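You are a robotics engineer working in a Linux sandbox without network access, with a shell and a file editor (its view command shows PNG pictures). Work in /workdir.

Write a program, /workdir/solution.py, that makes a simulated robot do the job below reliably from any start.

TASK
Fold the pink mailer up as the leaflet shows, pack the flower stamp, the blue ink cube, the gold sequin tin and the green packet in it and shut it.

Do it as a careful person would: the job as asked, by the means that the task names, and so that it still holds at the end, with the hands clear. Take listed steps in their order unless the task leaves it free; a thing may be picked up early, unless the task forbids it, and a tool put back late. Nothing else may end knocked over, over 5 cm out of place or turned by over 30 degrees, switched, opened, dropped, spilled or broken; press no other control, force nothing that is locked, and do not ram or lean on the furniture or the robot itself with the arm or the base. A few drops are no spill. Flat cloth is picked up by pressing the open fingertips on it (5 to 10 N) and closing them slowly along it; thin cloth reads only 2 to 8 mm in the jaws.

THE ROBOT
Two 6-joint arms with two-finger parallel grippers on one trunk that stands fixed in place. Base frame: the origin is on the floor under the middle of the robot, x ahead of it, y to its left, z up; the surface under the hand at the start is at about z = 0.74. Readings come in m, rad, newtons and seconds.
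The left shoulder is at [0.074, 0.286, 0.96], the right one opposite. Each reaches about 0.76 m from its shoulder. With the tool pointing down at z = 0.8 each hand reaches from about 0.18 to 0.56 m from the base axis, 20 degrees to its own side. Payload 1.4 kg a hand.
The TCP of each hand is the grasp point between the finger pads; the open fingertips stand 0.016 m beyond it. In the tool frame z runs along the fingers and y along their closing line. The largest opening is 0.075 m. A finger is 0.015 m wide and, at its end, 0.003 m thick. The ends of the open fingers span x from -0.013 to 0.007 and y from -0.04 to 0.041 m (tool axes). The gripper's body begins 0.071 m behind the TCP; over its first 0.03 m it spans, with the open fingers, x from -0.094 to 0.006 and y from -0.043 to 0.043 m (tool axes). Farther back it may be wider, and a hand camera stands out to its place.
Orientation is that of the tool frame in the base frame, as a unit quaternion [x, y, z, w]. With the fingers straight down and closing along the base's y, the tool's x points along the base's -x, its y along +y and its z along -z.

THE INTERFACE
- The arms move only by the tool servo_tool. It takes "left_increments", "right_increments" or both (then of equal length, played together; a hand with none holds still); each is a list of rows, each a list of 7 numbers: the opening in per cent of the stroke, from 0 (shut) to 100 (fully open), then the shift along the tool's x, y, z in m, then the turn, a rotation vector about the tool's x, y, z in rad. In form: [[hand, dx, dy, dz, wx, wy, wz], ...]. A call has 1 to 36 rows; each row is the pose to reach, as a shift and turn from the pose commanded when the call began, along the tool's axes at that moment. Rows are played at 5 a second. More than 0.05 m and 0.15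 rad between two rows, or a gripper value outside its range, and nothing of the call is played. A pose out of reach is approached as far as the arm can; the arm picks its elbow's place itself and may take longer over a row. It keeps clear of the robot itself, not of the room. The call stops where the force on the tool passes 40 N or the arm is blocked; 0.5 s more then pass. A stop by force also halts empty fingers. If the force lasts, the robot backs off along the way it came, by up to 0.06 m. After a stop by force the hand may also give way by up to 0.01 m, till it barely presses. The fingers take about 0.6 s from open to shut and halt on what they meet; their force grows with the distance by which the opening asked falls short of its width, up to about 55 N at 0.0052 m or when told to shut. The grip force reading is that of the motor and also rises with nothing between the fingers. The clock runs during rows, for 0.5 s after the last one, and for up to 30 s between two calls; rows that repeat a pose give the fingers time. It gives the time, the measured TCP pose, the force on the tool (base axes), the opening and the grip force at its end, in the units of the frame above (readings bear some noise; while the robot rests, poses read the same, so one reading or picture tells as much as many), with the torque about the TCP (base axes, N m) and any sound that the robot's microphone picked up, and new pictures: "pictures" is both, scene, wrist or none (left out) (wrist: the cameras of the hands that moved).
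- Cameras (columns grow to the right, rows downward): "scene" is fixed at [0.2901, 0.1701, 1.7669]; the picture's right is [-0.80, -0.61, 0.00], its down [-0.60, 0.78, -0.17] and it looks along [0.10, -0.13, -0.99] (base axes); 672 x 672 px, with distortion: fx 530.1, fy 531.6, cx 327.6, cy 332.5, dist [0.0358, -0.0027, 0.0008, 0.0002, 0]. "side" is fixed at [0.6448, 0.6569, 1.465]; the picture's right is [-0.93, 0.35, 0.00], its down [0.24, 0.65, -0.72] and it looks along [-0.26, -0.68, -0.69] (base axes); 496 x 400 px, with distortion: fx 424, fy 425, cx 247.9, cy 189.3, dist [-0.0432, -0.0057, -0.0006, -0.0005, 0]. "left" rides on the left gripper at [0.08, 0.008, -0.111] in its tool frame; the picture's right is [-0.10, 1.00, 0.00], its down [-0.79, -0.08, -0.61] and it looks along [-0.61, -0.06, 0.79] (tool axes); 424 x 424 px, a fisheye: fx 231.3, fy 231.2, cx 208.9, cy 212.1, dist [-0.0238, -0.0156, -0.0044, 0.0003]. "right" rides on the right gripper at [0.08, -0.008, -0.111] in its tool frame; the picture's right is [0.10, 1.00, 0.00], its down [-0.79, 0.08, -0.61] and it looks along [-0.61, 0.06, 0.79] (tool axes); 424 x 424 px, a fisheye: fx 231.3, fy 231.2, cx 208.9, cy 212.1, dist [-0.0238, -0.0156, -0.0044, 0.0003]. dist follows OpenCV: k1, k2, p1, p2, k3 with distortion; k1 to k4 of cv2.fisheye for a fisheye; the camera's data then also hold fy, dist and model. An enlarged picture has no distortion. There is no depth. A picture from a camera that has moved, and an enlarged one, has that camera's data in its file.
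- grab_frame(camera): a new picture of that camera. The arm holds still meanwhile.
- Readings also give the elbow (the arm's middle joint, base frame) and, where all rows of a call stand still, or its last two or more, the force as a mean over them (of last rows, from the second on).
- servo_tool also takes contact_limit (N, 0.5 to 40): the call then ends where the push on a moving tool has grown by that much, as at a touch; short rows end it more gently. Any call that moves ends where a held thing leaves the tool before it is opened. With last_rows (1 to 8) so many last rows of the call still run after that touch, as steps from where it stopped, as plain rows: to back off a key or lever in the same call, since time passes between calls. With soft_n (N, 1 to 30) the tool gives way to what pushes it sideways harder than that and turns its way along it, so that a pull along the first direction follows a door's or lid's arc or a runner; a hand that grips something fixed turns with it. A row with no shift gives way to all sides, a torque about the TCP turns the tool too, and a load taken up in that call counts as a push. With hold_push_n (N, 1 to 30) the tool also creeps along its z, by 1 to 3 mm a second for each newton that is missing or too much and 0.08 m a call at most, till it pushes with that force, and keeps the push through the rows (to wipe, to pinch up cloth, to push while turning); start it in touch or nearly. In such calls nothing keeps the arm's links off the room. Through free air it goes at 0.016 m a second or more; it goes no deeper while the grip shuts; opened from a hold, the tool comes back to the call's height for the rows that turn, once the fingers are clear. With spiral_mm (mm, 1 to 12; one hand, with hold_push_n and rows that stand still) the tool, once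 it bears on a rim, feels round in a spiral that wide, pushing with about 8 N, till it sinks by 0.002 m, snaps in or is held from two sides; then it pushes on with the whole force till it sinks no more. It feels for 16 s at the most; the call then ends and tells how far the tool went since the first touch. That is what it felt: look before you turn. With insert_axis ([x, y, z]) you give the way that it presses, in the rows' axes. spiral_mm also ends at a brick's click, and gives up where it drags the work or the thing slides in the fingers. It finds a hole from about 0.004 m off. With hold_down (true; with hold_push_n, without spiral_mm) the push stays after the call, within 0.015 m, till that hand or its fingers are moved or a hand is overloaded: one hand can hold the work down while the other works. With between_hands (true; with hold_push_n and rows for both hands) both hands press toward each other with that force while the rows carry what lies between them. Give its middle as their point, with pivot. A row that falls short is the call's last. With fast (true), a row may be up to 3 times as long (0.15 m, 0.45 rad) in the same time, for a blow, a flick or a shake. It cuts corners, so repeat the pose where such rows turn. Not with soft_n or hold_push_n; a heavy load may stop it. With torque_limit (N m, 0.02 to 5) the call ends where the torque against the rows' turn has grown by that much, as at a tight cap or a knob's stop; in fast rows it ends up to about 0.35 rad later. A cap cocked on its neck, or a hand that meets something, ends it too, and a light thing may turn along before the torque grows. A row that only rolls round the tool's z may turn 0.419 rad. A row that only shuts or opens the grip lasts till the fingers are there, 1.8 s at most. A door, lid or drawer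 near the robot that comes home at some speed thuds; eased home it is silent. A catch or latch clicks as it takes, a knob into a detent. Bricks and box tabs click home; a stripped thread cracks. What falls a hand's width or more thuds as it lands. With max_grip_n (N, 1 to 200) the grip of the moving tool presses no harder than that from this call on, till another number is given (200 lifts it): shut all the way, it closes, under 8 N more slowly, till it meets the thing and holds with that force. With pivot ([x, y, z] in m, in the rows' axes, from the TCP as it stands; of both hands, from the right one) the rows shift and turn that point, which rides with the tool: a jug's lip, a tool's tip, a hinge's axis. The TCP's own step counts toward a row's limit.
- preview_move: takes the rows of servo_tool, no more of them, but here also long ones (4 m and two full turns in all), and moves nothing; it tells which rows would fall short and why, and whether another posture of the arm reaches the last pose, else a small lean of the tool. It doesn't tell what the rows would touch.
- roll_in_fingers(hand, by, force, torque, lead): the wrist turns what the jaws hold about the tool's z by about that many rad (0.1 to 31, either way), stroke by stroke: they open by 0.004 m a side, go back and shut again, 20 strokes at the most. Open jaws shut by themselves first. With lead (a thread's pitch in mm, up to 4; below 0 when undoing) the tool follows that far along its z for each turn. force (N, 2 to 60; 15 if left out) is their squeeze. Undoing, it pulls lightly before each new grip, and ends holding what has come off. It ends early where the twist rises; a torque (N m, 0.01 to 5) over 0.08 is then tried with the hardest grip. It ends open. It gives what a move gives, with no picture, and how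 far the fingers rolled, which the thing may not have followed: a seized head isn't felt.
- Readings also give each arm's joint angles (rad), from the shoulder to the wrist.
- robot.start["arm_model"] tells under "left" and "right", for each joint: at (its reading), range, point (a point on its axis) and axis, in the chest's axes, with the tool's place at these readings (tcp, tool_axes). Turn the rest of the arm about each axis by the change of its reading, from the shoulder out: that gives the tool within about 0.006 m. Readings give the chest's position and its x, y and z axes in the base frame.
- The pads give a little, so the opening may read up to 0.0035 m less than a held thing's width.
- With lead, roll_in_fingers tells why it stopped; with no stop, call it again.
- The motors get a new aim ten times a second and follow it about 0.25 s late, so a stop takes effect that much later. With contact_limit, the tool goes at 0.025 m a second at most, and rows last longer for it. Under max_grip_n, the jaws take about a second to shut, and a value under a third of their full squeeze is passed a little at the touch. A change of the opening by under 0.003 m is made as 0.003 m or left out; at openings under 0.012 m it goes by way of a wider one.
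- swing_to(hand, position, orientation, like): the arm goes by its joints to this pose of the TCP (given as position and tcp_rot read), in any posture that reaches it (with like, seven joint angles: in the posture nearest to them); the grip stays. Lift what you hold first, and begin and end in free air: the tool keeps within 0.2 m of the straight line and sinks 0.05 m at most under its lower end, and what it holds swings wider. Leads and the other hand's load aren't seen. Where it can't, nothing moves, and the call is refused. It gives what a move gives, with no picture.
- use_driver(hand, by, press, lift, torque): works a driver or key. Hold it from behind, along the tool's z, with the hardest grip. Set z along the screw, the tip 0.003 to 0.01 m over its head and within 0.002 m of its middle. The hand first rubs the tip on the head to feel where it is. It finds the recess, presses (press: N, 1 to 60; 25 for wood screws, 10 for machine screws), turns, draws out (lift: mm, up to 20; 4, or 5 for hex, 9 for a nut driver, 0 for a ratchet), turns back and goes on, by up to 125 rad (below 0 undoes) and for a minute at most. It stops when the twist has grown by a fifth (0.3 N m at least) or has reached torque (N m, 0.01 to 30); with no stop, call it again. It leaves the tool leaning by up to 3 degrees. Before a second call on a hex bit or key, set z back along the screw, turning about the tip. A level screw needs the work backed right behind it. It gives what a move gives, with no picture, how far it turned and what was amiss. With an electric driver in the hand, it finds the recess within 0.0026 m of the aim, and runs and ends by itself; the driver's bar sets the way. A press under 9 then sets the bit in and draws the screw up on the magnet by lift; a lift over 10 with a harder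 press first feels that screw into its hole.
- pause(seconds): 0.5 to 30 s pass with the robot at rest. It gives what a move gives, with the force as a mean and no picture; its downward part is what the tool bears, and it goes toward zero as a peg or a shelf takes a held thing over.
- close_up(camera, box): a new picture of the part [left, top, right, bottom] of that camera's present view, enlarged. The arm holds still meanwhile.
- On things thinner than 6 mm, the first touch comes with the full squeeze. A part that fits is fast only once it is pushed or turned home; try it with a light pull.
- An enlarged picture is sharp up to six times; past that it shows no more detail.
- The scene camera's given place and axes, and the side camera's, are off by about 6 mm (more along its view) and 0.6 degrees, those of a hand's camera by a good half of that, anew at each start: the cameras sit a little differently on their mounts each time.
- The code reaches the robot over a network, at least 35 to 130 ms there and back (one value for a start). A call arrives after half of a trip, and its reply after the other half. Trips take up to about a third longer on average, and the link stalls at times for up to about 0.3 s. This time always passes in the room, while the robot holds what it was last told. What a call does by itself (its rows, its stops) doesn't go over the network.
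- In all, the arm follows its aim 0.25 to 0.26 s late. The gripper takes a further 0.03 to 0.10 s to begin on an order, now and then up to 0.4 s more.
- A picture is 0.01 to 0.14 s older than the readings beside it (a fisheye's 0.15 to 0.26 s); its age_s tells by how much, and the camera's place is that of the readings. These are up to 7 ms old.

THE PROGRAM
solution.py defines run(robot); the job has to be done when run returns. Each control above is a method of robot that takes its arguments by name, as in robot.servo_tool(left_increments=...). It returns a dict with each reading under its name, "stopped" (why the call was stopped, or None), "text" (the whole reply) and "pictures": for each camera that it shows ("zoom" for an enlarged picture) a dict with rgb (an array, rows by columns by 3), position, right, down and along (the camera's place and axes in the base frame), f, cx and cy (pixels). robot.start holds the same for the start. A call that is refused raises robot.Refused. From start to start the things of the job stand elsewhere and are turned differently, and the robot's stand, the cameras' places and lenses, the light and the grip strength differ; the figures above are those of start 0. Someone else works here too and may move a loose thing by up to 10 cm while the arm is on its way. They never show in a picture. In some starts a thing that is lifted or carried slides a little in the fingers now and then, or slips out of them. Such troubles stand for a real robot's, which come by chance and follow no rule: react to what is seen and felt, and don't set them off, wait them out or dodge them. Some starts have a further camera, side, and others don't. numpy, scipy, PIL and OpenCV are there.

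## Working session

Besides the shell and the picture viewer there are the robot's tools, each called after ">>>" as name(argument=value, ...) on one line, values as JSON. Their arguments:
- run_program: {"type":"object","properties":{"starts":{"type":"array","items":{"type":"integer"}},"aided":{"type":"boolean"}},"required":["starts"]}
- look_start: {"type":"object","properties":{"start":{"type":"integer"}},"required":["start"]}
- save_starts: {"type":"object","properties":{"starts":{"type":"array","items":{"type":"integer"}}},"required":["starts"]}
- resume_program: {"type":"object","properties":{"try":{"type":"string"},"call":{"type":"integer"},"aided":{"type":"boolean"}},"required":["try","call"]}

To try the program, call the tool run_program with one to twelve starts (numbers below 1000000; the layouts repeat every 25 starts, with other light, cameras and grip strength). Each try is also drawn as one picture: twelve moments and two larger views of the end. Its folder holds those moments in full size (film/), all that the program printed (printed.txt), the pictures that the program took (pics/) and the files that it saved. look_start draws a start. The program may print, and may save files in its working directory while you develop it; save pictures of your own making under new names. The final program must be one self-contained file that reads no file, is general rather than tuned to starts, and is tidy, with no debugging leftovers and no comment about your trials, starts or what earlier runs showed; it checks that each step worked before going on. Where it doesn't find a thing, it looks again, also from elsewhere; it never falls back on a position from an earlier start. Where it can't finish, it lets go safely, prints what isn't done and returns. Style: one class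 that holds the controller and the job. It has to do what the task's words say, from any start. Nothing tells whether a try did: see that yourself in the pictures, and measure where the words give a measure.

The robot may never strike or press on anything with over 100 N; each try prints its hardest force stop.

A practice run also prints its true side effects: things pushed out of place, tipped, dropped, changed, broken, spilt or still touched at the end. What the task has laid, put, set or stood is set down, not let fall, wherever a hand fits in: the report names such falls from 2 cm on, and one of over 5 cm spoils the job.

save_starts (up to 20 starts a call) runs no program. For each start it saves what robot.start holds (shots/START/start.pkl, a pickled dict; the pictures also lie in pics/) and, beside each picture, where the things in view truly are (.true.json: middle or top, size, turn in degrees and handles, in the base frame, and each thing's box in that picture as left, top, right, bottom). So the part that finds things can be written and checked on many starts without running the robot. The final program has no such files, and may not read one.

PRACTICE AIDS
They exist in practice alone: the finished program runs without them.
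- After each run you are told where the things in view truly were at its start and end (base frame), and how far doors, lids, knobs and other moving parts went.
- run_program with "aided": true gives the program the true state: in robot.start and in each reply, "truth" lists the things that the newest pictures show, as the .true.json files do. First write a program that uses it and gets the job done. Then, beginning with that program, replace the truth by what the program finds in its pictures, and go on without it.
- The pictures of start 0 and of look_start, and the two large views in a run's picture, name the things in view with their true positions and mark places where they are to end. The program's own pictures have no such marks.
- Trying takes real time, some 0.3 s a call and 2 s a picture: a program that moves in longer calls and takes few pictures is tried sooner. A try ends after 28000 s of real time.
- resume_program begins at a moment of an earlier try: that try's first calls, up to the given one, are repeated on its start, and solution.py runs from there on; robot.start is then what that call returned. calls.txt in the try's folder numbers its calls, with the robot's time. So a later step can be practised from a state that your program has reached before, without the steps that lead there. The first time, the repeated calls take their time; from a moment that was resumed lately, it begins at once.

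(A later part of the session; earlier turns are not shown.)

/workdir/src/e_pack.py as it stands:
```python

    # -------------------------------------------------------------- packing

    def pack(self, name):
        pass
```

>>> run_program(starts=[13,11,0,5], aided=true)

```text
start 13: the program ran to its end; ended at 19 s after 22 calls; force stops 0; side effects: none; picture: runs/084_start13/film.png
truly, at the start (base frame, m): pink mailer middle [0.276, 0.149, 0.741], turned -53.0 degrees; flower stamp middle [0.475, -0.234, 0.757], turned 94.0 degrees; pink mailer inside top [0.279, 0.151, 0.743], turned -53.0 degrees; blue ink cube middle [0.402, -0.231, 0.757], turned 80.0 degrees; gold sequin tin middle [0.328, -0.229, 0.757], turned 88.0 degrees; green packet middle [0.255, -0.226, 0.757], turned 92.0 degrees; pink mailer right outer wall middle [0.354, 0.045, 0.741], turned to 0.0 degrees (shut 90.0, open 0.0); pink mailer right back ear middle [0.423, 0.106, 0.741], turned to 0.0 degrees (shut 90.0, open 0.0); pink mailer right wall top middle [0.375, 0.017, 0.741], turned to 0.0 degrees (shut 90.0, open 0.0); pink mailer back wall middle [0.351, 0.205, 0.741], turned to -0.0 degrees (shut 90.0, open 0.0); pink mailer right front ear middle [0.276, -0.004, 0.741], turned to -0.0 degrees (shut 90.0, open 0.0); pink mailer front wall middle [0.202, 0.093, 0.741], turned to 0.0 degrees (shut 90.0, open 0.0); pink mailer right inner wall middle [0.395, -0.011, 0.741], turned to 0.0 degrees (shut 90.0, open 0.0); pink mailer right lid wing middle [0.491, 0.171, 0.741], turned to 0.0 degrees (shut 90.0, open 0.0); pink mailer lid middle [0.424, 0.259, 0.741], turned to -0.0 degrees (shut 90.0, open 0.0); pink mailer left outer wall middle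 [0.198, 0.253, 0.741], turned to 0.0 degrees (shut 90.0, open 0.0)
truly, at the end (base frame, m): pink mailer middle [0.276, 0.149, 0.741], turned -53.0 degrees; flower stamp middle [0.475, -0.234, 0.757], turned 94.0 degrees; pink mailer inside top [0.279, 0.151, 0.743], turned -53.0 degrees; blue ink cube middle [0.402, -0.231, 0.757], turned 80.0 degrees; gold sequin tin middle [0.328, -0.229, 0.757], turned 88.0 degrees; green packet middle [0.255, -0.226, 0.757], turned 92.0 degrees; pink mailer right inner wall middle [0.395, -0.011, 0.741], turned to 0.0 degrees (shut 90.0, open 0.0); pink mailer left lid wing middle [0.359, 0.348, 0.741], turned to 0.0 degrees (shut 90.0, open 0.0); pink mailer right wall top middle [0.375, 0.017, 0.741], turned to 0.0 degrees (shut 90.0, open 0.0); pink mailer right outer wall middle [0.354, 0.045, 0.741], turned to 0.0 degrees (shut 90.0, open 0.0); pink mailer lid middle [0.424, 0.259, 0.741], turned to -0.0 degrees (shut 90.0, open 0.0); pink mailer right front ear middle [0.276, -0.004, 0.741], turned to -0.0 degrees (shut 90.0, open 0.0); pink mailer left back ear middle [0.276, 0.302, 0.741], turned to 0.0 degrees (shut 90.0, open 0.0); pink mailer back wall middle [0.351, 0.205, 0.741], turned to -0.0 degrees (shut 90.0, open 0.0); pink mailer tuck flap middle [0.494, 0.312, 0.741], turned to -0.0 degrees (shut 90.0, open 0.0); pink mailer right back ear middle [0.423, 0.106, 0.741], turned to 0.0 degrees (shut 90.0, open 0.0)
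truly, parts that move: pink mailer right outer wall turns from 90 (shut) to 0 (open) degrees: 0 at the start, 0 to 0 on the way, 0 at the end; pink mailer right back ear turns from 90 (shut) to 0 (open) degrees: 0 at the start, 0 to 0 on the way, 0 at the end; pink mailer right wall top turns from 90 (shut) to 0 (open) degrees: 0 at the start, 0 to 0 on the way, 0 at the end; pink mailer back wall turns from 90 (shut) to 0 (open) degrees: -0 at the start, -0 to -0 on the way, -0 at the end; pink mailer right front ear turns from 90 (shut) to 0 (open) degrees: -0 at the start, -0 to -0 on the way, -0 at the end; pink mailer front wall turns from 90 (shut) to 0 (open) degrees: 0 at the start, 0 to 0 on the way, 0 at the end; pink mailer right inner wall turns from 90 (shut) to 0 (open) degrees: 0 at the start, 0 to 0 on the way, 0 at the end; pink mailer right lid wing turns from 90 (shut) to 0 (open) degrees: 0 at the start, 0 to 0 on the way, 0 at the end
== 0 finding the blank @0 t=0.0 real=0
   {'fold': [410.0, 120.0, 5.0], 'flat': [360.0, 130.0, 28.0], 'pack': [405.0, 60.0, 8.0]} [274.9 150.2  37.1] [276. 149.  37.   0.]
== 1 laying the blank out @22 t=19.1 real=34

start 11: the program ran to its end; ended at 20 s after 22 calls; force stops 0; side effects: none; picture: runs/084_start11/film.png
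truly, at the start (base frame, m): pink mailer middle [0.331, 0.162, 0.741], turned -76.0 degrees; flower stamp middle [0.663, 0.039, 0.757], turned 169.0 degrees; pink mailer inside top [0.335, 0.163, 0.743], turned -76.0 degrees; blue ink cube middle [0.641, -0.031, 0.757], turned 155.0 degrees; gold sequin tin middle [0.62, -0.102, 0.757], turned 163.0 degrees; green packet middle [0.598, -0.171, 0.757], turned 167.0 degrees; pink mailer front wall middle [0.241, 0.139, 0.741], turned to 0.0 degrees (shut 90.0, open 0.0); pink mailer right outer wall middle [0.364, 0.036, 0.741], turned to 0.0 degrees (shut 90.0, open 0.0); pink mailer right front ear middle [0.273, 0.021, 0.741], turned to -0.0 degrees (shut 90.0, open 0.0); pink mailer back wall middle [0.421, 0.186, 0.741], turned to -0.0 degrees (shut 90.0, open 0.0); pink mailer right wall top middle [0.372, 0.003, 0.741], turned to 0.0 degrees (shut 90.0, open 0.0); pink mailer left front ear middle [0.212, 0.258, 0.741], turned to -0.0 degrees (shut 90.0, open 0.0); pink mailer right back ear middle [0.45, 0.067, 0.741], turned to 0.0 degrees (shut 90.0, open 0.0); pink mailer left outer wall middle [0.299, 0.288, 0.741], turned to 0.0 degrees (shut 90.0, open 0.0); pink mailer right inner wall middle [0.381, -0.031, 0.741], turned to 0.0 degrees (shut 90.0, open 0.0); pink mailer left wall top middle [0.29, 0.322, 0.741], turned to 0.0 degrees (shut 90.0, open 0.0)
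truly, at the end (base frame, m): pink mailer middle [0.331, 0.162, 0.741], turned -76.0 degrees; flower stamp middle [0.663, 0.039, 0.757], turned 169.0 degrees; pink mailer inside top [0.335, 0.163, 0.743], turned -76.0 degrees; blue ink cube middle [0.641, -0.031, 0.757], turned 155.0 degrees; gold sequin tin middle [0.62, -0.102, 0.757], turned 163.0 degrees; green packet middle [0.598, -0.171, 0.757], turned 167.0 degrees; pink mailer right wall top middle [0.372, 0.003, 0.741], turned to 0.0 degrees (shut 90.0, open 0.0); pink mailer right inner wall middle [0.381, -0.031, 0.741], turned to 0.0 degrees (shut 90.0, open 0.0); pink mailer left back ear middle [0.389, 0.304, 0.741], turned to 0.0 degrees (shut 90.0, open 0.0); pink mailer right outer wall middle [0.364, 0.036, 0.741], turned to 0.0 degrees (shut 90.0, open 0.0); pink mailer left wall top middle [0.29, 0.322, 0.741], turned to 0.0 degrees (shut 90.0, open 0.0); pink mailer left outer wall middle [0.299, 0.288, 0.741], turned to 0.0 degrees (shut 90.0, open 0.0); pink mailer left inner wall middle [0.281, 0.355, 0.741], turned to 0.0 degrees (shut 90.0, open 0.0); pink mailer right front ear middle [0.273, 0.021, 0.741], turned to -0.0 degrees (shut 90.0, open 0.0); pink mailer right back ear middle [0.45, 0.067, 0.741], turned to 0.0 degrees (shut 90.0, open 0.0); pink mailer left lid wing middle [0.483, 0.315, 0.741], turned to 0.0 degrees (shut 90.0, open 0.0)
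truly, parts that move: pink mailer front wall turns from 90 (shut) to 0 (open) degrees: 0 at the start, 0 to 0 on the way, 0 at the end; pink mailer right outer wall turns from 90 (shut) to 0 (open) degrees: 0 at the start, 0 to 0 on the way, 0 at the end; pink mailer right front ear turns from 90 (shut) to 0 (open) degrees: -0 at the start, -0 to -0 on the way, -0 at the end; pink mailer back wall turns from 90 (shut) to 0 (open) degrees: -0 at the start, -0 to -0 on the way, -0 at the end; pink mailer right wall top turns from 90 (shut) to 0 (open) degrees: 0 at the start, 0 to 0 on the way, 0 at the end; pink mailer left front ear turns from 90 (shut) to 0 (open) degrees: -0 at the start, -0 to -0 on the way, -0 at the end; pink mailer right back ear turns from 90 (shut) to 0 (open) degrees: 0 at the start, 0 to 0 on the way, 0 at the end; pink mailer left outer wall turns from 90 (shut) to 0 (open) degrees: 0 at the start, 0 to 0 on the way, 0 at the end
== 0 finding the blank @0 t=0.0 real=0
   {'fold': [395.0, 150.0, -5.0], 'flat': [320.0, 110.0, 20.0], 'pack': [405.0, 60.0, 8.0]} [334.4 163.8  14.3] [331. 162.  14.   0.]
== 1 laying the blank out @22 t=19.2 real=35

start 0: the program ran to its end; ended at 19 s after 22 calls; force stops 0; side effects: none; picture: runs/084_start0/film.png
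truly, at the start (base frame, m): pink mailer middle [0.308, 0.145, 0.741], turned -109.0 degrees; flower stamp middle [0.435, -0.31, 0.757], turned 41.0 degrees; pink mailer inside top [0.312, 0.144, 0.743], turned -109.0 degrees; blue ink cube middle [0.393, -0.25, 0.757], turned 27.0 degrees; gold sequin tin middle [0.35, -0.189, 0.757], turned 35.0 degrees; green packet middle [0.308, -0.13, 0.757], turned 39.0 degrees; swap goods board middle [0.372, -0.22, 0.744], turned 35.0 degrees; pink mailer right outer wall middle [0.265, 0.023, 0.741], turned to 0.0 degrees (shut 90.0, open 0.0); pink mailer right wall top middle [0.254, -0.01, 0.741], turned to 0.0 degrees (shut 90.0, open 0.0); pink mailer right front ear middle [0.181, 0.06, 0.741], turned to -0.0 degrees (shut 90.0, open 0.0); pink mailer right inner wall middle [0.242, -0.043, 0.741], turned to 0.0 degrees (shut 90.0, open 0.0); pink mailer right back ear middle [0.354, -0.001, 0.741], turned to 0.0 degrees (shut 90.0, open 0.0); pink mailer front wall middle [0.22, 0.176, 0.741], turned to 0.0 degrees (shut 90.0, open 0.0); pink mailer back wall middle [0.396, 0.115, 0.741], turned to -0.0 degrees (shut 90.0, open 0.0); pink mailer right lid wing middle [0.447, -0.02, 0.741], turned to 0.0 degrees (shut 90.0, open 0.0); pink mailer lid middle [0.482, 0.084, 0.741], turned to -0.0 degrees (shut 90.0, open 0.0)
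truly, at the end (base frame, m): pink mailer middle [0.308, 0.145, 0.741], turned -109.0 degrees; flower stamp middle [0.435, -0.31, 0.757], turned 41.0 degrees; pink mailer inside top [0.312, 0.144, 0.743], turned -109.0 degrees; blue ink cube middle [0.393, -0.25, 0.757], turned 27.0 degrees; gold sequin tin middle [0.35, -0.189, 0.757], turned 35.0 degrees; green packet middle [0.308, -0.13, 0.757], turned 39.0 degrees; pink mailer left wall top middle [0.362, 0.301, 0.741], turned to 0.0 degrees (shut 90.0, open 0.0); pink mailer left inner wall middle [0.374, 0.333, 0.741], turned to 0.0 degrees (shut 90.0, open 0.0); pink mailer right back ear middle [0.354, -0.001, 0.741], turned to 0.0 degrees (shut 90.0, open 0.0); pink mailer left outer wall middle [0.351, 0.268, 0.741], turned to 0.0 degrees (shut 90.0, open 0.0); pink mailer right lid wing middle [0.447, -0.02, 0.741], turned to 0.0 degrees (shut 90.0, open 0.0); pink mailer left front ear middle [0.262, 0.291, 0.741], turned to -0.0 degrees (shut 90.0, open 0.0); pink mailer right wall top middle [0.254, -0.01, 0.741], turned to 0.0 degrees (shut 90.0, open 0.0); pink mailer right outer wall middle [0.265, 0.023, 0.741], turned to 0.0 degrees (shut 90.0, open 0.0); pink mailer left back ear middle [0.435, 0.231, 0.741], turned to 0.0 degrees (shut 90.0, open 0.0); pink mailer right inner wall middle [0.242, -0.043, 0.741], turned to 0.0 degrees (shut 90.0, open 0.0)
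truly, parts that move: pink mailer right outer wall turns from 90 (shut) to 0 (open) degrees: 0 at the start, 0 to 0 on the way, 0 at the end; pink mailer right wall top turns from 90 (shut) to 0 (open) degrees: 0 at the start, 0 to 0 on the way, 0 at the end; pink mailer right front ear turns from 90 (shut) to 0 (open) degrees: -0 at the start, -0 to -0 on the way, -0 at the end; pink mailer right inner wall turns from 90 (shut) to 0 (open) degrees: 0 at the start, 0 to 0 on the way, 0 at the end; pink mailer right back ear turns from 90 (shut) to 0 (open) degrees: 0 at the start, 0 to 0 on the way, 0 at the end; pink mailer front wall turns from 90 (shut) to 0 (open) degrees: 0 at the start, 0 to 0 on the way, 0 at the end; pink mailer back wall turns from 90 (shut) to 0 (open) degrees: -0 at the start, -0 to -0 on the way, -0 at the end; pink mailer right lid wing turns from 90 (shut) to 0 (open) degrees: 0 at the start, 0 to 0 on the way, 0 at the end
== 0 finding the blank @0 t=0.0 real=0
   {'fold': [410.0, 120.0, 10.0], 'flat': [390.0, 200.0, 16.0], 'pack': [405.0, 60.0, 8.0]} [312.1 145.3 -19.2] [308. 145. -19.   0.]
== 1 laying the blank out @22 t=18.5 real=34

start 5: the program ran to its end; ended at 20 s after 22 calls; force stops 0; side effects: none; picture: runs/084_start5/film.png
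truly, at the start (base frame, m): pink mailer middle [0.323, 0.194, 0.741], turned -99.0 degrees; flower stamp middle [0.503, -0.335, 0.757], turned 8.0 degrees; pink mailer inside top [0.327, 0.194, 0.743], turned -99.0 degrees; blue ink cube middle [0.502, -0.262, 0.757], turned -6.0 degrees; gold sequin tin middle [0.5, -0.188, 0.757], turned 2.0 degrees; green packet middle [0.498, -0.115, 0.757], turned 6.0 degrees; pink mailer right outer wall middle [0.302, 0.066, 0.741], turned to 0.0 degrees (shut 90.0, open 0.0); swap goods board middle [0.501, -0.225, 0.744], turned 2.0 degrees; pink mailer right wall top middle [0.296, 0.032, 0.741], turned to 0.0 degrees (shut 90.0, open 0.0); pink mailer right inner wall middle [0.291, -0.002, 0.741], turned to 0.0 degrees (shut 90.0, open 0.0); pink mailer right front ear middle [0.213, 0.088, 0.741], turned to -0.0 degrees (shut 90.0, open 0.0); pink mailer right back ear middle [0.394, 0.059, 0.741], turned to 0.0 degrees (shut 90.0, open 0.0); pink mailer front wall middle [0.231, 0.209, 0.741], turned to 0.0 degrees (shut 90.0, open 0.0); pink mailer back wall middle [0.415, 0.179, 0.741], turned to -0.0 degrees (shut 90.0, open 0.0); pink mailer right lid wing middle [0.488, 0.055, 0.741], turned to 0.0 degrees (shut 90.0, open 0.0); pink mailer lid middle [0.505, 0.165, 0.741], turned to -0.0 degrees (shut 90.0, open 0.0)
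truly, at the end (base frame, m): pink mailer middle [0.323, 0.194, 0.741], turned -99.0 degrees; flower stamp middle [0.503, -0.335, 0.757], turned 8.0 degrees; pink mailer inside top [0.327, 0.194, 0.743], turned -99.0 degrees; blue ink cube middle [0.502, -0.262, 0.757], turned -6.0 degrees; gold sequin tin middle [0.5, -0.188, 0.757], turned 2.0 degrees; green packet middle [0.498, -0.115, 0.757], turned 6.0 degrees; pink mailer left outer wall middle [0.344, 0.323, 0.741], turned to 0.0 degrees (shut 90.0, open 0.0); pink mailer left wall top middle [0.35, 0.357, 0.741], turned to 0.0 degrees (shut 90.0, open 0.0); pink mailer left inner wall middle [0.355, 0.391, 0.741], turned to 0.0 degrees (shut 90.0, open 0.0); pink mailer right inner wall middle [0.291, -0.002, 0.741], turned to 0.0 degrees (shut 90.0, open 0.0); pink mailer right wall top middle [0.296, 0.032, 0.741], turned to 0.0 degrees (shut 90.0, open 0.0); pink mailer right back ear middle [0.394, 0.059, 0.741], turned to 0.0 degrees (shut 90.0, open 0.0); pink mailer left back ear middle [0.433, 0.3, 0.741], turned to 0.0 degrees (shut 90.0, open 0.0); pink mailer right outer wall middle [0.302, 0.066, 0.741], turned to 0.0 degrees (shut 90.0, open 0.0); pink mailer left front ear middle [0.252, 0.33, 0.741], turned to -0.0 degrees (shut 90.0, open 0.0); pink mailer right lid wing middle [0.488, 0.055, 0.741], turned to 0.0 degrees (shut 90.0, open 0.0)
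truly, parts that move: pink mailer right outer wall turns from 90 (shut) to 0 (open) degrees: 0 at the start, 0 to 0 on the way, 0 at the end; pink mailer right wall top turns from 90 (shut) to 0 (open) degrees: 0 at the start, 0 to 0 on the way, 0 at the end; pink mailer right inner wall turns from 90 (shut) to 0 (open) degrees: 0 at the start, 0 to 0 on the way, 0 at the end; pink mailer right front ear turns from 90 (shut) to 0 (open) degrees: -0 at the start, -0 to -0 on the way, -0 at the end; pink mailer right back ear turns from 90 (shut) to 0 (open) degrees: 0 at the start, 0 to 0 on the way, 0 at the end; pink mailer front wall turns from 90 (shut) to 0 (open) degrees: 0 at the start, 0 to 0 on the way, 0 at the end; pink mailer back wall turns from 90 (shut) to 0 (open) degrees: -0 at the start, -0 to -0 on the way, -0 at the end; pink mailer right lid wing turns from 90 (shut) to 0 (open) degrees: 0 at the start, 0 to 0 on the way, 0 at the end
== 0 finding the blank @0 t=0.0 real=0
   {'fold': [405.0, 120.0, -5.0], 'flat': [320.0, 120.0, 4.0], 'pack': [405.0, 60.0, 8.0]} [331.7 193.9  -9.2] [323. 194.  -9.   0.]
== 1 laying the blank out @22 t=19.6 real=36
```

```bash
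cd /workdir; ls; wc -l src/* dev/harness.py; cat build.sh; cat src/a_base.py src/a_goods.py src/b_control.py
```

```text
__pycache__
build.sh
dev
final.py
last.sh
mk.sh
mk4.sh
mk5.sh
mo.py
pics
runs
shots
solution.py
src
start0
v
  355 src/a_base.py
    5 src/a_goods.py
  201 src/b_control.py
  218 src/c_vision.py
  452 src/d_fold.py
    5 src/e_pack.py
  163 src/f_shut.py
   77 dev/harness.py
 1476 total
#!/bin/bash
# build.sh            -> final program
# build.sh dev CFG    -> with harness
cd /workdir; cat src/a_base.py src/a_goods.py src/b_control.py src/c_vision.py src/d_fold.py src/e_pack.py src/f_shut.py > final.py
cp final.py solution.py
if [ "$1" = dev ]; then cat dev/harness.py >> solution.py; echo "CFG.update($2)" >> solution.py; fi
python3 -m py_compile solution.py
"""Folds the pink mailer up, packs the four goods in it and shuts it.

Lengths are in mm, forces in N and angles in degrees (joints and the state
estimate are in radians). The mailer's frame has its origin on the table under
the middle of its base, x toward the lid and y to the left. Waypoints in that
frame are written for the left hand and are mirrored for the right one.
"""
import itertools
import re
from types import SimpleNamespace

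import cv2
import numpy as np
from scipy.spatial.transform import Rotation

TABLE = 740.0
X, Y, Z = np.eye(3)
NONE = np.zeros(3)
DOWN = np.diag([-1.0, 1.0, -1.0])
HANDS = ("left", "right")
OTHER = {"left": "right", "right": "left"}
MIRROR = {"left": np.eye(3), "right": np.diag([1.0, -1.0, 1.0])}


# ---------------------------------------------------------------- geometry

def vec(*values):
    return np.array(values, float)


def rotation(vector):
    return cv2.Rodrigues(np.asarray(vector, float))[0]


def rotvec(matrix):
    return Rotation.from_matrix(matrix).as_rotvec()


def Rx(angle):
    return rotation(X * np.radians(angle))


def Ry(angle):
    return rotation(Y * np.radians(angle))


def Rz(angle):
    return rotation(Z * np.radians(angle))


def bearing(vector):
    return np.degrees(np.arctan2(vector[1], vector[0]))


def wrapped(angle):
    return (angle + 180) % 360 - 180


def sweep(first, last, pitch):
    """Values from first to last, no more than pitch apart."""
    return np.linspace(first, last, int(np.ceil(abs(last - first) / pitch)) + 1)


def arc(hinge, flat, angle, radius, behind=0.0):
    """A point on, or behind, a flap that lay along flat and has risen by angle."""
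    c, s = np.cos(np.radians(angle)), np.sin(np.radians(angle))
    return hinge + radius * (flat * c + Z * s) + behind * (flat * s - Z * c)


def at(tip=None, turn=None, gap=None, push=None):
    """A waypoint: place, turn from fingers-down, opening and force. None keeps the last."""
    return tuple(None if part is None else np.asarray(part, float) for part in (tip, turn, gap, push))


def table_pose(x, y, heading):
    return vec(x, y, TABLE), Rz(heading)


# -------------------------------------------------------------- the mailer

def blank_panels():
    """Each panel of the die-cut blank with its parent, hinge and outline."""
    def flipped(points):
        return [(x, -y) for x, y in points][::-1]

    notch = [(-124.3 + 11 * np.cos(a), 11 * np.sin(a)) for a in np.radians(sweep(90, -90, 30))]
    corner = [(277.5 + 22 * np.sin(a), 60.2 + 22 * np.cos(a)) for a in np.radians(sweep(90, 0, 22.5))]
    halves = {
        "base": (None, 0.0, 1, [(61.5, 98.2), (-61.5, 98.2)]),
        "front": ("base", -61.5, 1, [(-61.5, 94.8), (-124.3, 94.8)] + notch[:4]),
        "back": ("base", 61.5, -1, [(124.7, 94.8), (61.5, 94.8)]),
        "lid": ("back", 124.7, -1, [(243.8, 87.4), (124.7, 87.4)]),
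        "tuck": ("lid", 243.8, -1, corner[::-1] + [(243.8, 82.2)]),
    }
    sides = {
        "front_ear": ("front", [(-122, 94.8), (-64.3, 94.8), (-64.3, 148), (-68, 152), (-106, 152), (-120, 127)]),
        "back_ear": ("back", [(64.3, 94.8), (122, 94.8), (120, 127), (106, 152), (68, 152), (64.3, 148)]),
        "outer": ("base", [(-61.5, 98.2), (61.5, 98.2), (62.8, 105), (62.8, 161.3), (-62.8, 161.3), (-62.8, 105)]),
        "top": ("outer", [(-58.7, 161.3), (58.7, 161.3), (58.4, 168.1), (-58.4, 168.1)]),
        "inner": ("top", [(-58.4, 168.1), (58.4, 168.1), (55.8, 228.5), (44.5, 228.5), (42.5, 231.5), (22.5, 231.5),
                          (20.5, 228.5), (-20.5, 228.5), (-22.5, 231.5), (-42.5, 231.5), (-44.5, 228.5),
                          (-55.8, 228.5)]),
        "wing": ("lid", [(127, 87.4), (236, 87.4), (217.5, 140.5), (177, 140.5), (163, 132.5), (151, 124),
                         (139, 112.5), (132, 104), (128, 96)]),
    }
    panels = {name: panel(parent, vec(x, 0, 1.5), sign * Y, half + flipped(half))
              for name, (parent, x, sign, half) in halves.items()}
    for hand, sign in zip(HANDS, (1, -1)):
        for name, (parent, points) in sides.items():
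            panels[f"{hand}_{name}"] = panel(f"{hand}_{parent}" if parent in sides else parent,
                                             vec(0, sign * points[0][1], 1.5), sign * X,
                                             points if sign > 0 else flipped(points))
    return panels


def panel(parent, hinge, axis, points):
    """A panel, with points along its rim and the outward direction at each."""
    corners = np.c_[np.array(points, float), np.full(len(points), 1.5)]
    rim, outward, outline = [], [], []
    for a, b in zip(corners, np.roll(corners, -1, 0)):
        length = np.linalg.norm(b - a)
        if length > 0.1:
            count = max(1, round(length / 4))
            rim += [a + (b - a) * (i + 0.5) / count for i in range(count)]
            outward += [np.cross(b - a, Z) / length] * count
            outline += [a + (b - a) * t for t in sweep(0, 1, 15 / length)[:-1]]
    return SimpleNamespace(parent=parent, hinge=hinge, axis=axis, rim=np.array(rim),
                           outward=np.array(outward), outline=np.array(outline))


PANELS = blank_panels()
HINGES = list(PANELS)[1:]
SLOTS = [panel(None, NONE, X, [(x - 12.5, y - 2.2), (x - 12.5, y + 2.2), (x + 12.5, y + 2.2), (x + 12.5, y - 2.2)])
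         for x in (-32.5, 32.5) for y in (-91.4, 91.4)]
FRONT_HINGE, BACK_HINGE = PANELS["front"].hinge, PANELS["back"].hinge
SIDE_HINGE, WING_HINGE = PANELS["left_outer"].hinge, PANELS["left_wing"].hinge


def hangs_on(name, hinge):
    return name is not None and (name == hinge or hangs_on(PANELS[name].parent, hinge))


def panel_pose(name, **angles):
    """The turn and shift that take a panel from the flat blank to its folded place."""
    flap = PANELS[name]
    if flap.parent is None:
        return np.eye(3), NONE
    turn, shift = panel_pose(flap.parent, **angles)
    fold = rotation(flap.axis * np.radians(angles.get(name, 0.0)))
    return turn @ fold, turn @ (flap.hinge - fold @ flap.hinge) + shift


def on_panel(name, point, **angles):
    turn, shift = panel_pose(name, **angles)
    return turn @ point + shift


# ---------------------------------------------------------------- the arms

FULL_GAP = 75.0
TIP, HEEL, PAD = vec(0, 0, 16), vec(6, 0, 16), vec(-5, 0, 2)
JOINT_STIFFNESS = vec(180, 280, 110, 11.5, 14, 9) * 1000
LINK_MASSES = vec(1.5, 1.0, 0.45, 0.4, 0.7)
MOVING_JOINTS = [0, 1, 3, 4, 5, 6]


def arm_chain(model, chest):
    def joints(key):
        return np.array(model[key], float)[MOVING_JOINTS]

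    axes = joints("axis")
    return SimpleNamespace(at=joints("at"), range=joints("range"), points=1000 * (joints("point") + chest),
                           axes=axes / np.linalg.norm(axes, axis=1)[:, None],
                           tcp=1000 * (np.array(model["tcp"]) + chest),
                           turn=Rotation.from_matrix(np.array(model["tool_axes"]).T).as_matrix())


def forward(chain, joints):
    """The tool's place and turn, and a point and the axis of each joint."""
    turn, shift, points, axes = np.eye(3), NONE, [], []
    for point, axis, change in zip(chain.points, chain.axes, joints - chain.at):
        points.append(turn @ point + shift)
        axes.append(turn @ axis)
        step = rotation(axis * change)
        shift = shift + turn @ (point - step @ point)
        turn = turn @ step
    return turn @ chain.tcp + shift, turn @ chain.turn, np.array(points), np.array(axes)


def inverse(chain, place, turn, joints, sag, spot):
    """Joints that bring a spot of the tool to a pose, and what is missed. The turn gives way first."""
    low, high = chain.range[:, 0] + 0.03, chain.range[:, 1] - 0.03
    low[2] = 0.36
    low, high = low + sag, high + sag
    for weight in (200.0, 15.0):
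        for _ in range(25):
            tcp, now, points, axes = forward(chain, joints)
            here = tcp + now @ spot
            error = np.r_[place - here, weight * cv2.Rodrigues(turn @ now.T)[0].ravel()]
            if np.linalg.norm(error) < 0.1:
                return joints, 0.0, 0.0
            jacobian = np.c_[np.cross(axes, here - points), weight * axes].T
            free = np.ones(6, bool)
            for _ in range(3):
                used = jacobian * free
                change = np.linalg.solve(used.T @ used + 2.5e-4 * weight ** 2 * np.eye(6), used.T @ error)
                stuck = ((joints <= low) & (change < 0)) | ((joints >= high) & (change > 0))
                if not (stuck & free).any():
                    break
                free &= ~stuck
            joints = np.clip(joints + change * min(1, 0.3 / (abs(change).max() + 1e-12)), low, high)
            if abs(change).max() < 1e-3:
                break
    return joints, np.linalg.norm(error[:3]), np.degrees(np.linalg.norm(error[3:]) / weight)


def weight_torques(chain, joints):
    """What the arm's own weight asks of joints two to five, in N m."""
    tcp, turn, points, axes = forward(chain, joints)
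    middles = np.vstack([(points[1:4] + points[2:5]) / 2, points[4], tcp + turn @ vec(-44, 0, -90)])
    levers = [LINK_MASSES[j - 1:] @ (middles[j - 1:] - points[j]) for j in range(1, 5)]
    return -0.00981 * np.cross(axes[1:5], levers)[:, 2]


def pad_corner(turn, side, gap):
    """The lowest corner of the fingertip that stands on the given side."""
    tool = turn @ DOWN
    return vec(6 if tool[2, 0] < 0 else -4.9, np.sign(tool[:, 1] @ side) * gap / 2, 16)


# ------------------------------------------------------------ the estimate

# Per arm: shift and turn of its mount, joint offsets, sag, shift and turn of its camera.
ARM_STATE = {"left": 0, "right": 21}
SCENE_STATE, BOX_STATE = 42, 48
HINGE_STATE = {name: 54 + i for i, name in enumerate(HINGES)}
STATE_SIZE = 54 + len(HINGES)


def first_estimate():
    state = np.zeros(STATE_SIZE)
    for first in ARM_STATE.values():
        state[first + 11:first + 15] = 0.0005, 0.0018, 0.008, 0.012
    state[BOX_STATE + 2] = TABLE
    arm = np.r_[8, 8, 4, np.radians([0.3, 0.6, 1, 1, 1, 2.5, 2.5, 2.5]), 0.001, 0.0015, 0.005, 0.008,
                4, 4, 4, np.radians([0.3] * 3)]
    spread = np.r_[arm, arm, 6, 6, 9, np.radians([0.6] * 3), 100, 100, 0.1, 1e-4, 1e-4, 0.3, [1e-3] * len(HINGES)]
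    return state, np.diag(spread ** 2)


def robust_step(jacobian, misses, weight, scale, prior, pull):
    """One Gauss-Newton step with Cauchy weights; gives the step and the information after it."""
    step = np.zeros(jacobian.shape[1])
    for _ in range(5):
        weights = weight / (scale ** 2 + (misses - jacobian @ step) ** 2)
        information = jacobian.T @ (jacobian * weights[:, None]) + prior
        step = np.linalg.solve(information, jacobian.T @ (weights * misses) - prior @ pull)
    return step, information


# ---------------------------------------------------------------- pictures

def project(view, points):
    x, y, z = ((np.reshape(points, (-1, 3)) - view["place"]) @ view["axes"]).T
    dist = view.get("dist")
    if view.get("model") == "fisheye":
        radius = np.hypot(x, y) + 1e-12
        angle = np.minimum(np.arctan2(radius, z), 1.35)
        scale = angle * np.polyval([*dist[::-1], 1], angle ** 2) / radius
        x, y = x * scale, y * scale
    else:
        x, y = x / np.maximum(z, 5), y / np.maximum(z, 5)
        if dist is not None:
            r2 = x * x + y * y
            scale = np.polyval([dist[4], dist[1], dist[0], 1], r2)
            x, y = (x * scale + 2 * dist[2] * x * y + dist[3] * (r2 + 2 * x * x),
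                    y * scale + 2 * dist[3] * x * y + dist[2] * (r2 + 2 * y * y))
    return np.c_[view["f"] * x + view["cx"], view.get("fy", view["f"]) * y + view["cy"]]


def sample(image, pixels, outside=np.nan):
    pixels = pixels.astype(np.float32)
    return cv2.remap(image, pixels[..., 0], pixels[..., 1], cv2.INTER_LINEAR, borderValue=outside)


def from_above(view, image, xs, ys, height, outside=0.0):
    """An image laid out on a level grid, rows along x and columns along y."""
    grid = np.stack(np.meshgrid(xs, ys, [height], indexing="ij"), -1)
    return sample(image, project(view, grid).reshape(len(xs), len(ys), 2), outside)


def fill(mask, pixels, value=1):
    cv2.fillPoly(mask, [np.round(np.clip(pixels, -3e3, 3e3) * 8).astype(np.int32)], value, cv2.LINE_8, 3)


def image_normals(view, points, along):
    """The pixels of points on an edge, and the edge's normal there."""
    pixels = project(view, points)
    tangent = project(view, points + along) - pixels
    return pixels, tangent[:, ::-1] * vec(1, -1) / (np.linalg.norm(tangent, axis=1)[:, None] + 1e-9)


def finger_edges(gap):
    """Points on the outline of the fingertips, the way each edge runs, and which finger it is of."""
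    edges = [((6, 0, 16), (-4.9, 0, 16), 4), ((-4.9, 0, 16), (-16, 0, 4), 8), ((-16, 0, 4), (-26.6, 0, -13), 12),
             ((6, 2.9, 16), (6, 0, 16), 3), ((6, 7.66, -10.9), (6, 2.9, 16), 12),
             ((6, 15.6, -30), (6, 7.66, -10.9), 12)]
    points = np.vstack([a + np.outer(np.linspace(0.15, 0.85, n), np.subtract(b, a)) for a, b, n in edges])
    along = np.vstack([np.tile(np.subtract(b, a) / 100, (n, 1)) for a, b, n in edges])
    points, flip = points + Y * gap / 2, MIRROR["right"]
    return np.r_[points, points @ flip], np.r_[along, along @ flip], np.repeat([1, -1], len(points))


def silhouette(view, poses):
    """The mask of the posed panels in a view."""
    mask = np.zeros(view["pink"].shape, np.uint8)
    for name, (turn, shift) in poses.items():
        outline = PANELS[name].outline @ turn.T + shift
        for face in (-1.5, 0, 1.5):
            fill(mask, project(view, outline + face * turn[:, 2]))
        if name == "base":
            for slot in SLOTS:
                fill(mask, project(view, slot.outline @ turn.T + shift), 0)
    return mask


def silhouette_edges(view, poses):
    """Rim points that stand against the background: place, pixel, outward normal and panel."""
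    parts = []
    for name, flap in [*PANELS.items(), *(("base", slot) for slot in SLOTS)]:
        turn, shift = poses[name]
        rim, outward, face = flap.rim @ turn.T + shift, flap.outward @ turn.T, 1.5 * turn[:, 2]
        middle, normals = image_normals(view, rim, np.cross(turn[:, 2], outward))
        normals *= np.where(((project(view, rim + outward) - middle) * normals).sum(1) < 0, -1, 1)[:, None]
        rim = rim + np.where(((project(view, rim + face) - middle) * normals).sum(1) < 0, -1, 1)[:, None] * face
        parts.append((rim, project(view, rim), normals, np.full(len(rim), name)))
    rim, pixels, normals, names = map(np.concatenate, zip(*parts))
    rays = rim - view["place"]
    beside = sample(silhouette(view, poses).astype(np.float32), pixels[:, None] + vec(1.8, 2.8)[:, None] * normals[:, None])
    keep = (rays @ view["axes"][:, 2] > 0.45 * np.linalg.norm(rays, axis=1)) & (beside.max(1) < 0.5)
    return rim[keep], pixels[keep], normals[keep], names[keep]


def pink_edges(view, pixels, normals, reach):
    """How far along each normal the pink ends, and whether it was seen to end against no hand."""
    offsets = np.arange(-reach - 2, reach + 2.01, 0.5)
    grid = pixels[:, None] + offsets[:, None] * normals[:, None]
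    pink, light = sample(view["pink"], grid), sample(view["light"], grid)
    drop = np.nan_to_num(pink[:, :-4] - pink[:, 4:])
    drop[light[:, 4:] < 0.4 * light[:, :-4]] = 0
    offsets = offsets[2:-2]
    best = np.clip((drop * np.exp(-0.5 * (offsets / reach / 1.5) ** 2)).argmax(1), 1, len(offsets) - 2)
    before, peak, after = (drop[np.arange(len(best)), best + k] for k in (-1, 0, 1))
    fraction = np.clip(0.5 * (before - after) / np.minimum(before - 2 * peak + after, -1e-9), -1, 1)
    return offsets[best] + 0.5 * fraction, peak > 0.05


# --------------------------------------------------------------- the goods

GOODS = {}


class Packer:
    """Drives the two arms, keeps an estimate of them and of the mailer, and does the job."""

    def __init__(self, robot):
        self.robot = robot
        self.reading = dict(robot.start)
        chest = np.array(robot.start["chest position"])
        self.chains = {hand: arm_chain(robot.start["arm_model"][hand], chest) for hand in HANDS}
        self.state, self.covariance = first_estimate()
        self.joints, self.sent, self.pushes, self.astray = {}, {}, {}, set()
        self.gaps = {hand: FULL_GAP for hand in HANDS}
        self.spots = {hand: TIP for hand in HANDS}
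        self.lose_command()
        self.clicks = 0
        self.room = None
        self.places = {}

    # ------------------------------------------------------------ readings

    def call(self, name, **arguments):
        try:
            reply = getattr(self.robot, name)(**arguments)
        except self.robot.Refused as refusal:
            raise RuntimeError(f"{name} was refused: {refusal}") from refusal
        self.reading.update(reply)
        self.clicks += str(reply.get("heard")).count("click")
        return reply

    def read_joints(self, hand):
        return np.array(self.reading[f"{hand}_joint angles"], float)[MOVING_JOINTS]

    def read_pose(self, hand):
        return (1000 * np.array(self.reading[f"{hand}_position"]),
                Rotation.from_quat(self.reading[f"{hand}_tcp_rot"]).as_matrix())

    def gap(self, hand):
        return 1000 * self.reading[f"{hand}_finger_gap"]

    def borne(self, hand):
        """The upward force on a hand."""
        return self.reading[f"{hand}_contact_force"][2]

    # ----------------------------------------- where the hands truly stand

    def sag(self, hand, torques, state):
        arm = state[ARM_STATE[hand]:]
        return np.r_[0, arm[6:11]] + np.r_[0, arm[11:15] * torques, 0]

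    def tool_pose(self, hand, joints, state=None, torques=None):
        """The true pose of a tool whose motors read these joints."""
        state = self.state if state is None else state
        chain, arm = self.chains[hand], state[ARM_STATE[hand]:]
        torques = weight_torques(chain, joints) if torques is None else torques
        tcp, turn = forward(chain, joints + self.sag(hand, torques, state))[:2]
        mount = rotation(arm[3:6])
        return mount @ (tcp - chain.points[0]) + chain.points[0] + arm[:3], mount @ turn

    def solve(self, hand, place, turn, joints):
        """Motor angles that truly bring the hand's spot to a pose, and what is missed."""
        chain, arm = self.chains[hand], self.state[ARM_STATE[hand]:]
        back = rotation(arm[3:6]).T
        sag = self.sag(hand, weight_torques(chain, joints), self.state)
        place = back @ (place - chain.points[0] - arm[:3]) + chain.points[0]
        joints, short, askew = inverse(chain, place, back @ turn, joints + sag, sag, self.spots[hand])
        return joints - self.sag(hand, weight_torques(chain, joints - sag), self.state), short, askew

    def aim(self, hand):
        tcp, turn = self.tool_pose(hand, self.joints[hand])
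        return tcp + turn @ self.spots[hand], turn

    def spot(self, hand):
        tcp, turn = self.tool_pose(hand, self.read_joints(hand))
        return tcp + turn @ self.spots[hand], turn

    def use(self, hand, spot):
        """Names the point of the tool that the next waypoints are for."""
        self.spots[hand] = MIRROR[hand] @ spot

    def local(self, hand, point):
        origin, axes = self.box_pose()
        return (point - origin) @ axes @ MIRROR[hand]

    def in_base(self, hand, waypoint, pose=None):
        origin, axes = pose or self.box_pose()
        axes = axes @ MIRROR[hand]
        tip, turn, gap, push = waypoint
        return at(None if tip is None else origin + axes @ tip,
                  None if turn is None else axes @ turn @ MIRROR[hand] @ DOWN,
                  gap, None if push is None else axes @ push)

    def reaches(self, hand, place, turn, spare=15.0):
        """Whether a pose in the base frame is within easy reach, with the wrist clear of the trunk."""
        outward = Rz(bearing(place - self.chains[hand].points[0])) @ X
        easy = vec(np.radians(bearing(outward)), 0.7, 1.6, 0.9, 1.57, 0.0)
        _, short, askew = self.solve(hand, place + spare * outward, turn, easy)
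        return short < 1 and askew < 0.5 and (place - 190 * turn[:, 2])[0] > 205

    def posture(self, hand, tips, turns):
        """The first of some turns with which the hand reaches all the tips."""
        for turn in turns:
            if all(self.reaches(hand, *self.in_base(hand, at(tip, turn))[:2]) for tip in tips):
                return turn
        raise RuntimeError(f"the {hand} hand does not reach the mailer")

    # -------------------------------------------------------------- moving

    def lose_command(self):
        """Goes on from the readings where the commanded pose is not known."""
        for hand in HANDS:
            self.joints[hand], self.sent[hand] = self.read_joints(hand), self.read_pose(hand)
            self.pushes[hand] = NONE
            self.astray.add(hand)

    def regain_command(self, hand):
        """Makes the commanded pose known again. The hand must be in free air."""
        if hand in self.astray:
            tcp, turn = forward(self.chains[hand], self.joints[hand])[:2]
            self.call("swing_to", hand=hand, position=(tcp / 1000).tolist(),
                      orientation=Rotation.from_matrix(turn).as_quat().tolist())
            self.sent[hand] = tcp, turn
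            self.astray.discard(hand)

    def interpolate(self, ways, step, swing):
        """Cuts the hands' ways into rows; the hands pass their waypoints together."""
        now = {hand: (*self.aim(hand), self.gaps[hand], self.pushes[hand]) for hand in ways}
        rows = {hand: [] for hand in ways}
        for waypoints in itertools.zip_longest(*ways.values(), fillvalue=at()):
            goals = {hand: [old if new is None else new for old, new in zip(now[hand], waypoint)]
                     for hand, waypoint in zip(ways, waypoints)}
            changes = {hand: (goal[0] - now[hand][0], rotvec(now[hand][1].T @ goal[1]),
                              goal[2] - now[hand][2], goal[3] - now[hand][3]) for hand, goal in goals.items()}
            count = max(1, *(int(np.ceil(np.linalg.norm(part) / most - 1e-6)) for change in changes.values()
                             for part, most in zip(change, (step, np.radians(swing), FULL_GAP, 4.0))))
            for hand, (shift, twist, opening, force) in changes.items():
                tip, turn, gap, push = now[hand]
                rows[hand] += [(tip + t * shift, turn @ rotation(t * twist), gap + t * opening, push + t * force)
                               for t in np.arange(1, count + 1) / count]
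            now = goals
        return rows

    def commands(self, hand, rows):
        """The pose to command for each row: the soft joints are led by what its force takes."""
        chain, joints, poses = self.chains[hand], self.joints[hand], []
        for tip, turn, gap, push in rows:
            joints, short, askew = self.solve(hand, tip, turn, joints)
            if short > 4 or askew > 25:
                raise RuntimeError(f"a place is out of the {hand} hand's reach")
            tcp, tool, points, axes = forward(chain, joints)
            lead = np.cross(axes, tcp + tool @ self.spots[hand] - points) @ push / JOINT_STIFFNESS
            poses.append((*forward(chain, joints + lead)[:2], float(gap)))
        return poses, joints

    def play(self, poses, options):
        """Sends poses to the robot, with rows put in between where two lie far apart."""
        rows, last = {hand: [] for hand in poses}, dict(self.sent)
        for row in zip(*poses.values()):
            changes = {hand: (tcp - last[hand][0], rotvec(last[hand][1].T @ turn), gap)
                       for hand, (tcp, turn, gap) in zip(poses, row)}
            count = 1 + max(int(max(np.linalg.norm(shift) / 49, np.linalg.norm(twist) / 0.148))
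                            for shift, twist, _ in changes.values())
            for hand, (shift, twist, gap) in changes.items():
                tcp, turn = last[hand]
                rows[hand] += [(tcp + t * shift, turn @ rotation(t * twist), gap) for t in np.arange(1, count + 1) / count]
                last[hand] = rows[hand][-1][:2]
        for first in range(0, len(next(iter(rows.values()))), 36):
            increments = {}
            for hand in rows:
                origin, axes = self.sent[hand]
                increments[f"{hand}_increments"] = [
                    np.r_[np.clip(100 * gap / FULL_GAP, 0, 100), (tcp - origin) @ axes / 1000, rotvec(axes.T @ turn)].tolist()
                    for tcp, turn, gap in rows[hand][first:first + 36]]
            reply = self.call("servo_tool", **increments, **options)
            if reply["stopped"] and "left the tool" in reply["stopped"]:
                done = first + int(re.search(r"row (\d+)", reply["stopped"]).group(1)) - 1
                self.astray.update(rows)
                self.sent.update({hand: self.read_pose(hand) for hand in rows})
                return self.play({hand: rows[hand][done:] for hand in rows}, options)
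            if reply["stopped"] or "out of reach" in reply["text"]:
                self.lose_command()
                raise RuntimeError(reply["stopped"] or "a pose was out of reach")
            self.sent.update({hand: rows[hand][first:first + 36][-1][:2] for hand in rows})

    def travel(self, ways, step=25.0, swing=6.3, dwell=0, grip=None):
        """Moves hands through waypoints in the base frame."""
        rows = self.interpolate(ways, step, swing)
        plans = {hand: self.commands(hand, rows[hand]) for hand in rows}
        for hand in rows:
            self.joints[hand], self.gaps[hand], self.pushes[hand] = plans[hand][1], *rows[hand][-1][2:]
        self.play({hand: poses + poses[-1:] * dwell for hand, (poses, _) in plans.items()},
                  {} if grip is None else {"max_grip_n": grip})

    def together(self, ways, **options):
        self.travel({hand: [self.in_base(hand, waypoint) for waypoint in way] for hand, way in ways.items()}, **options)

    def go(self, hand, *way, **options):
        self.together({hand: way}, **options)

    def wait(self, seconds):
        self.call("pause", seconds=seconds)
```

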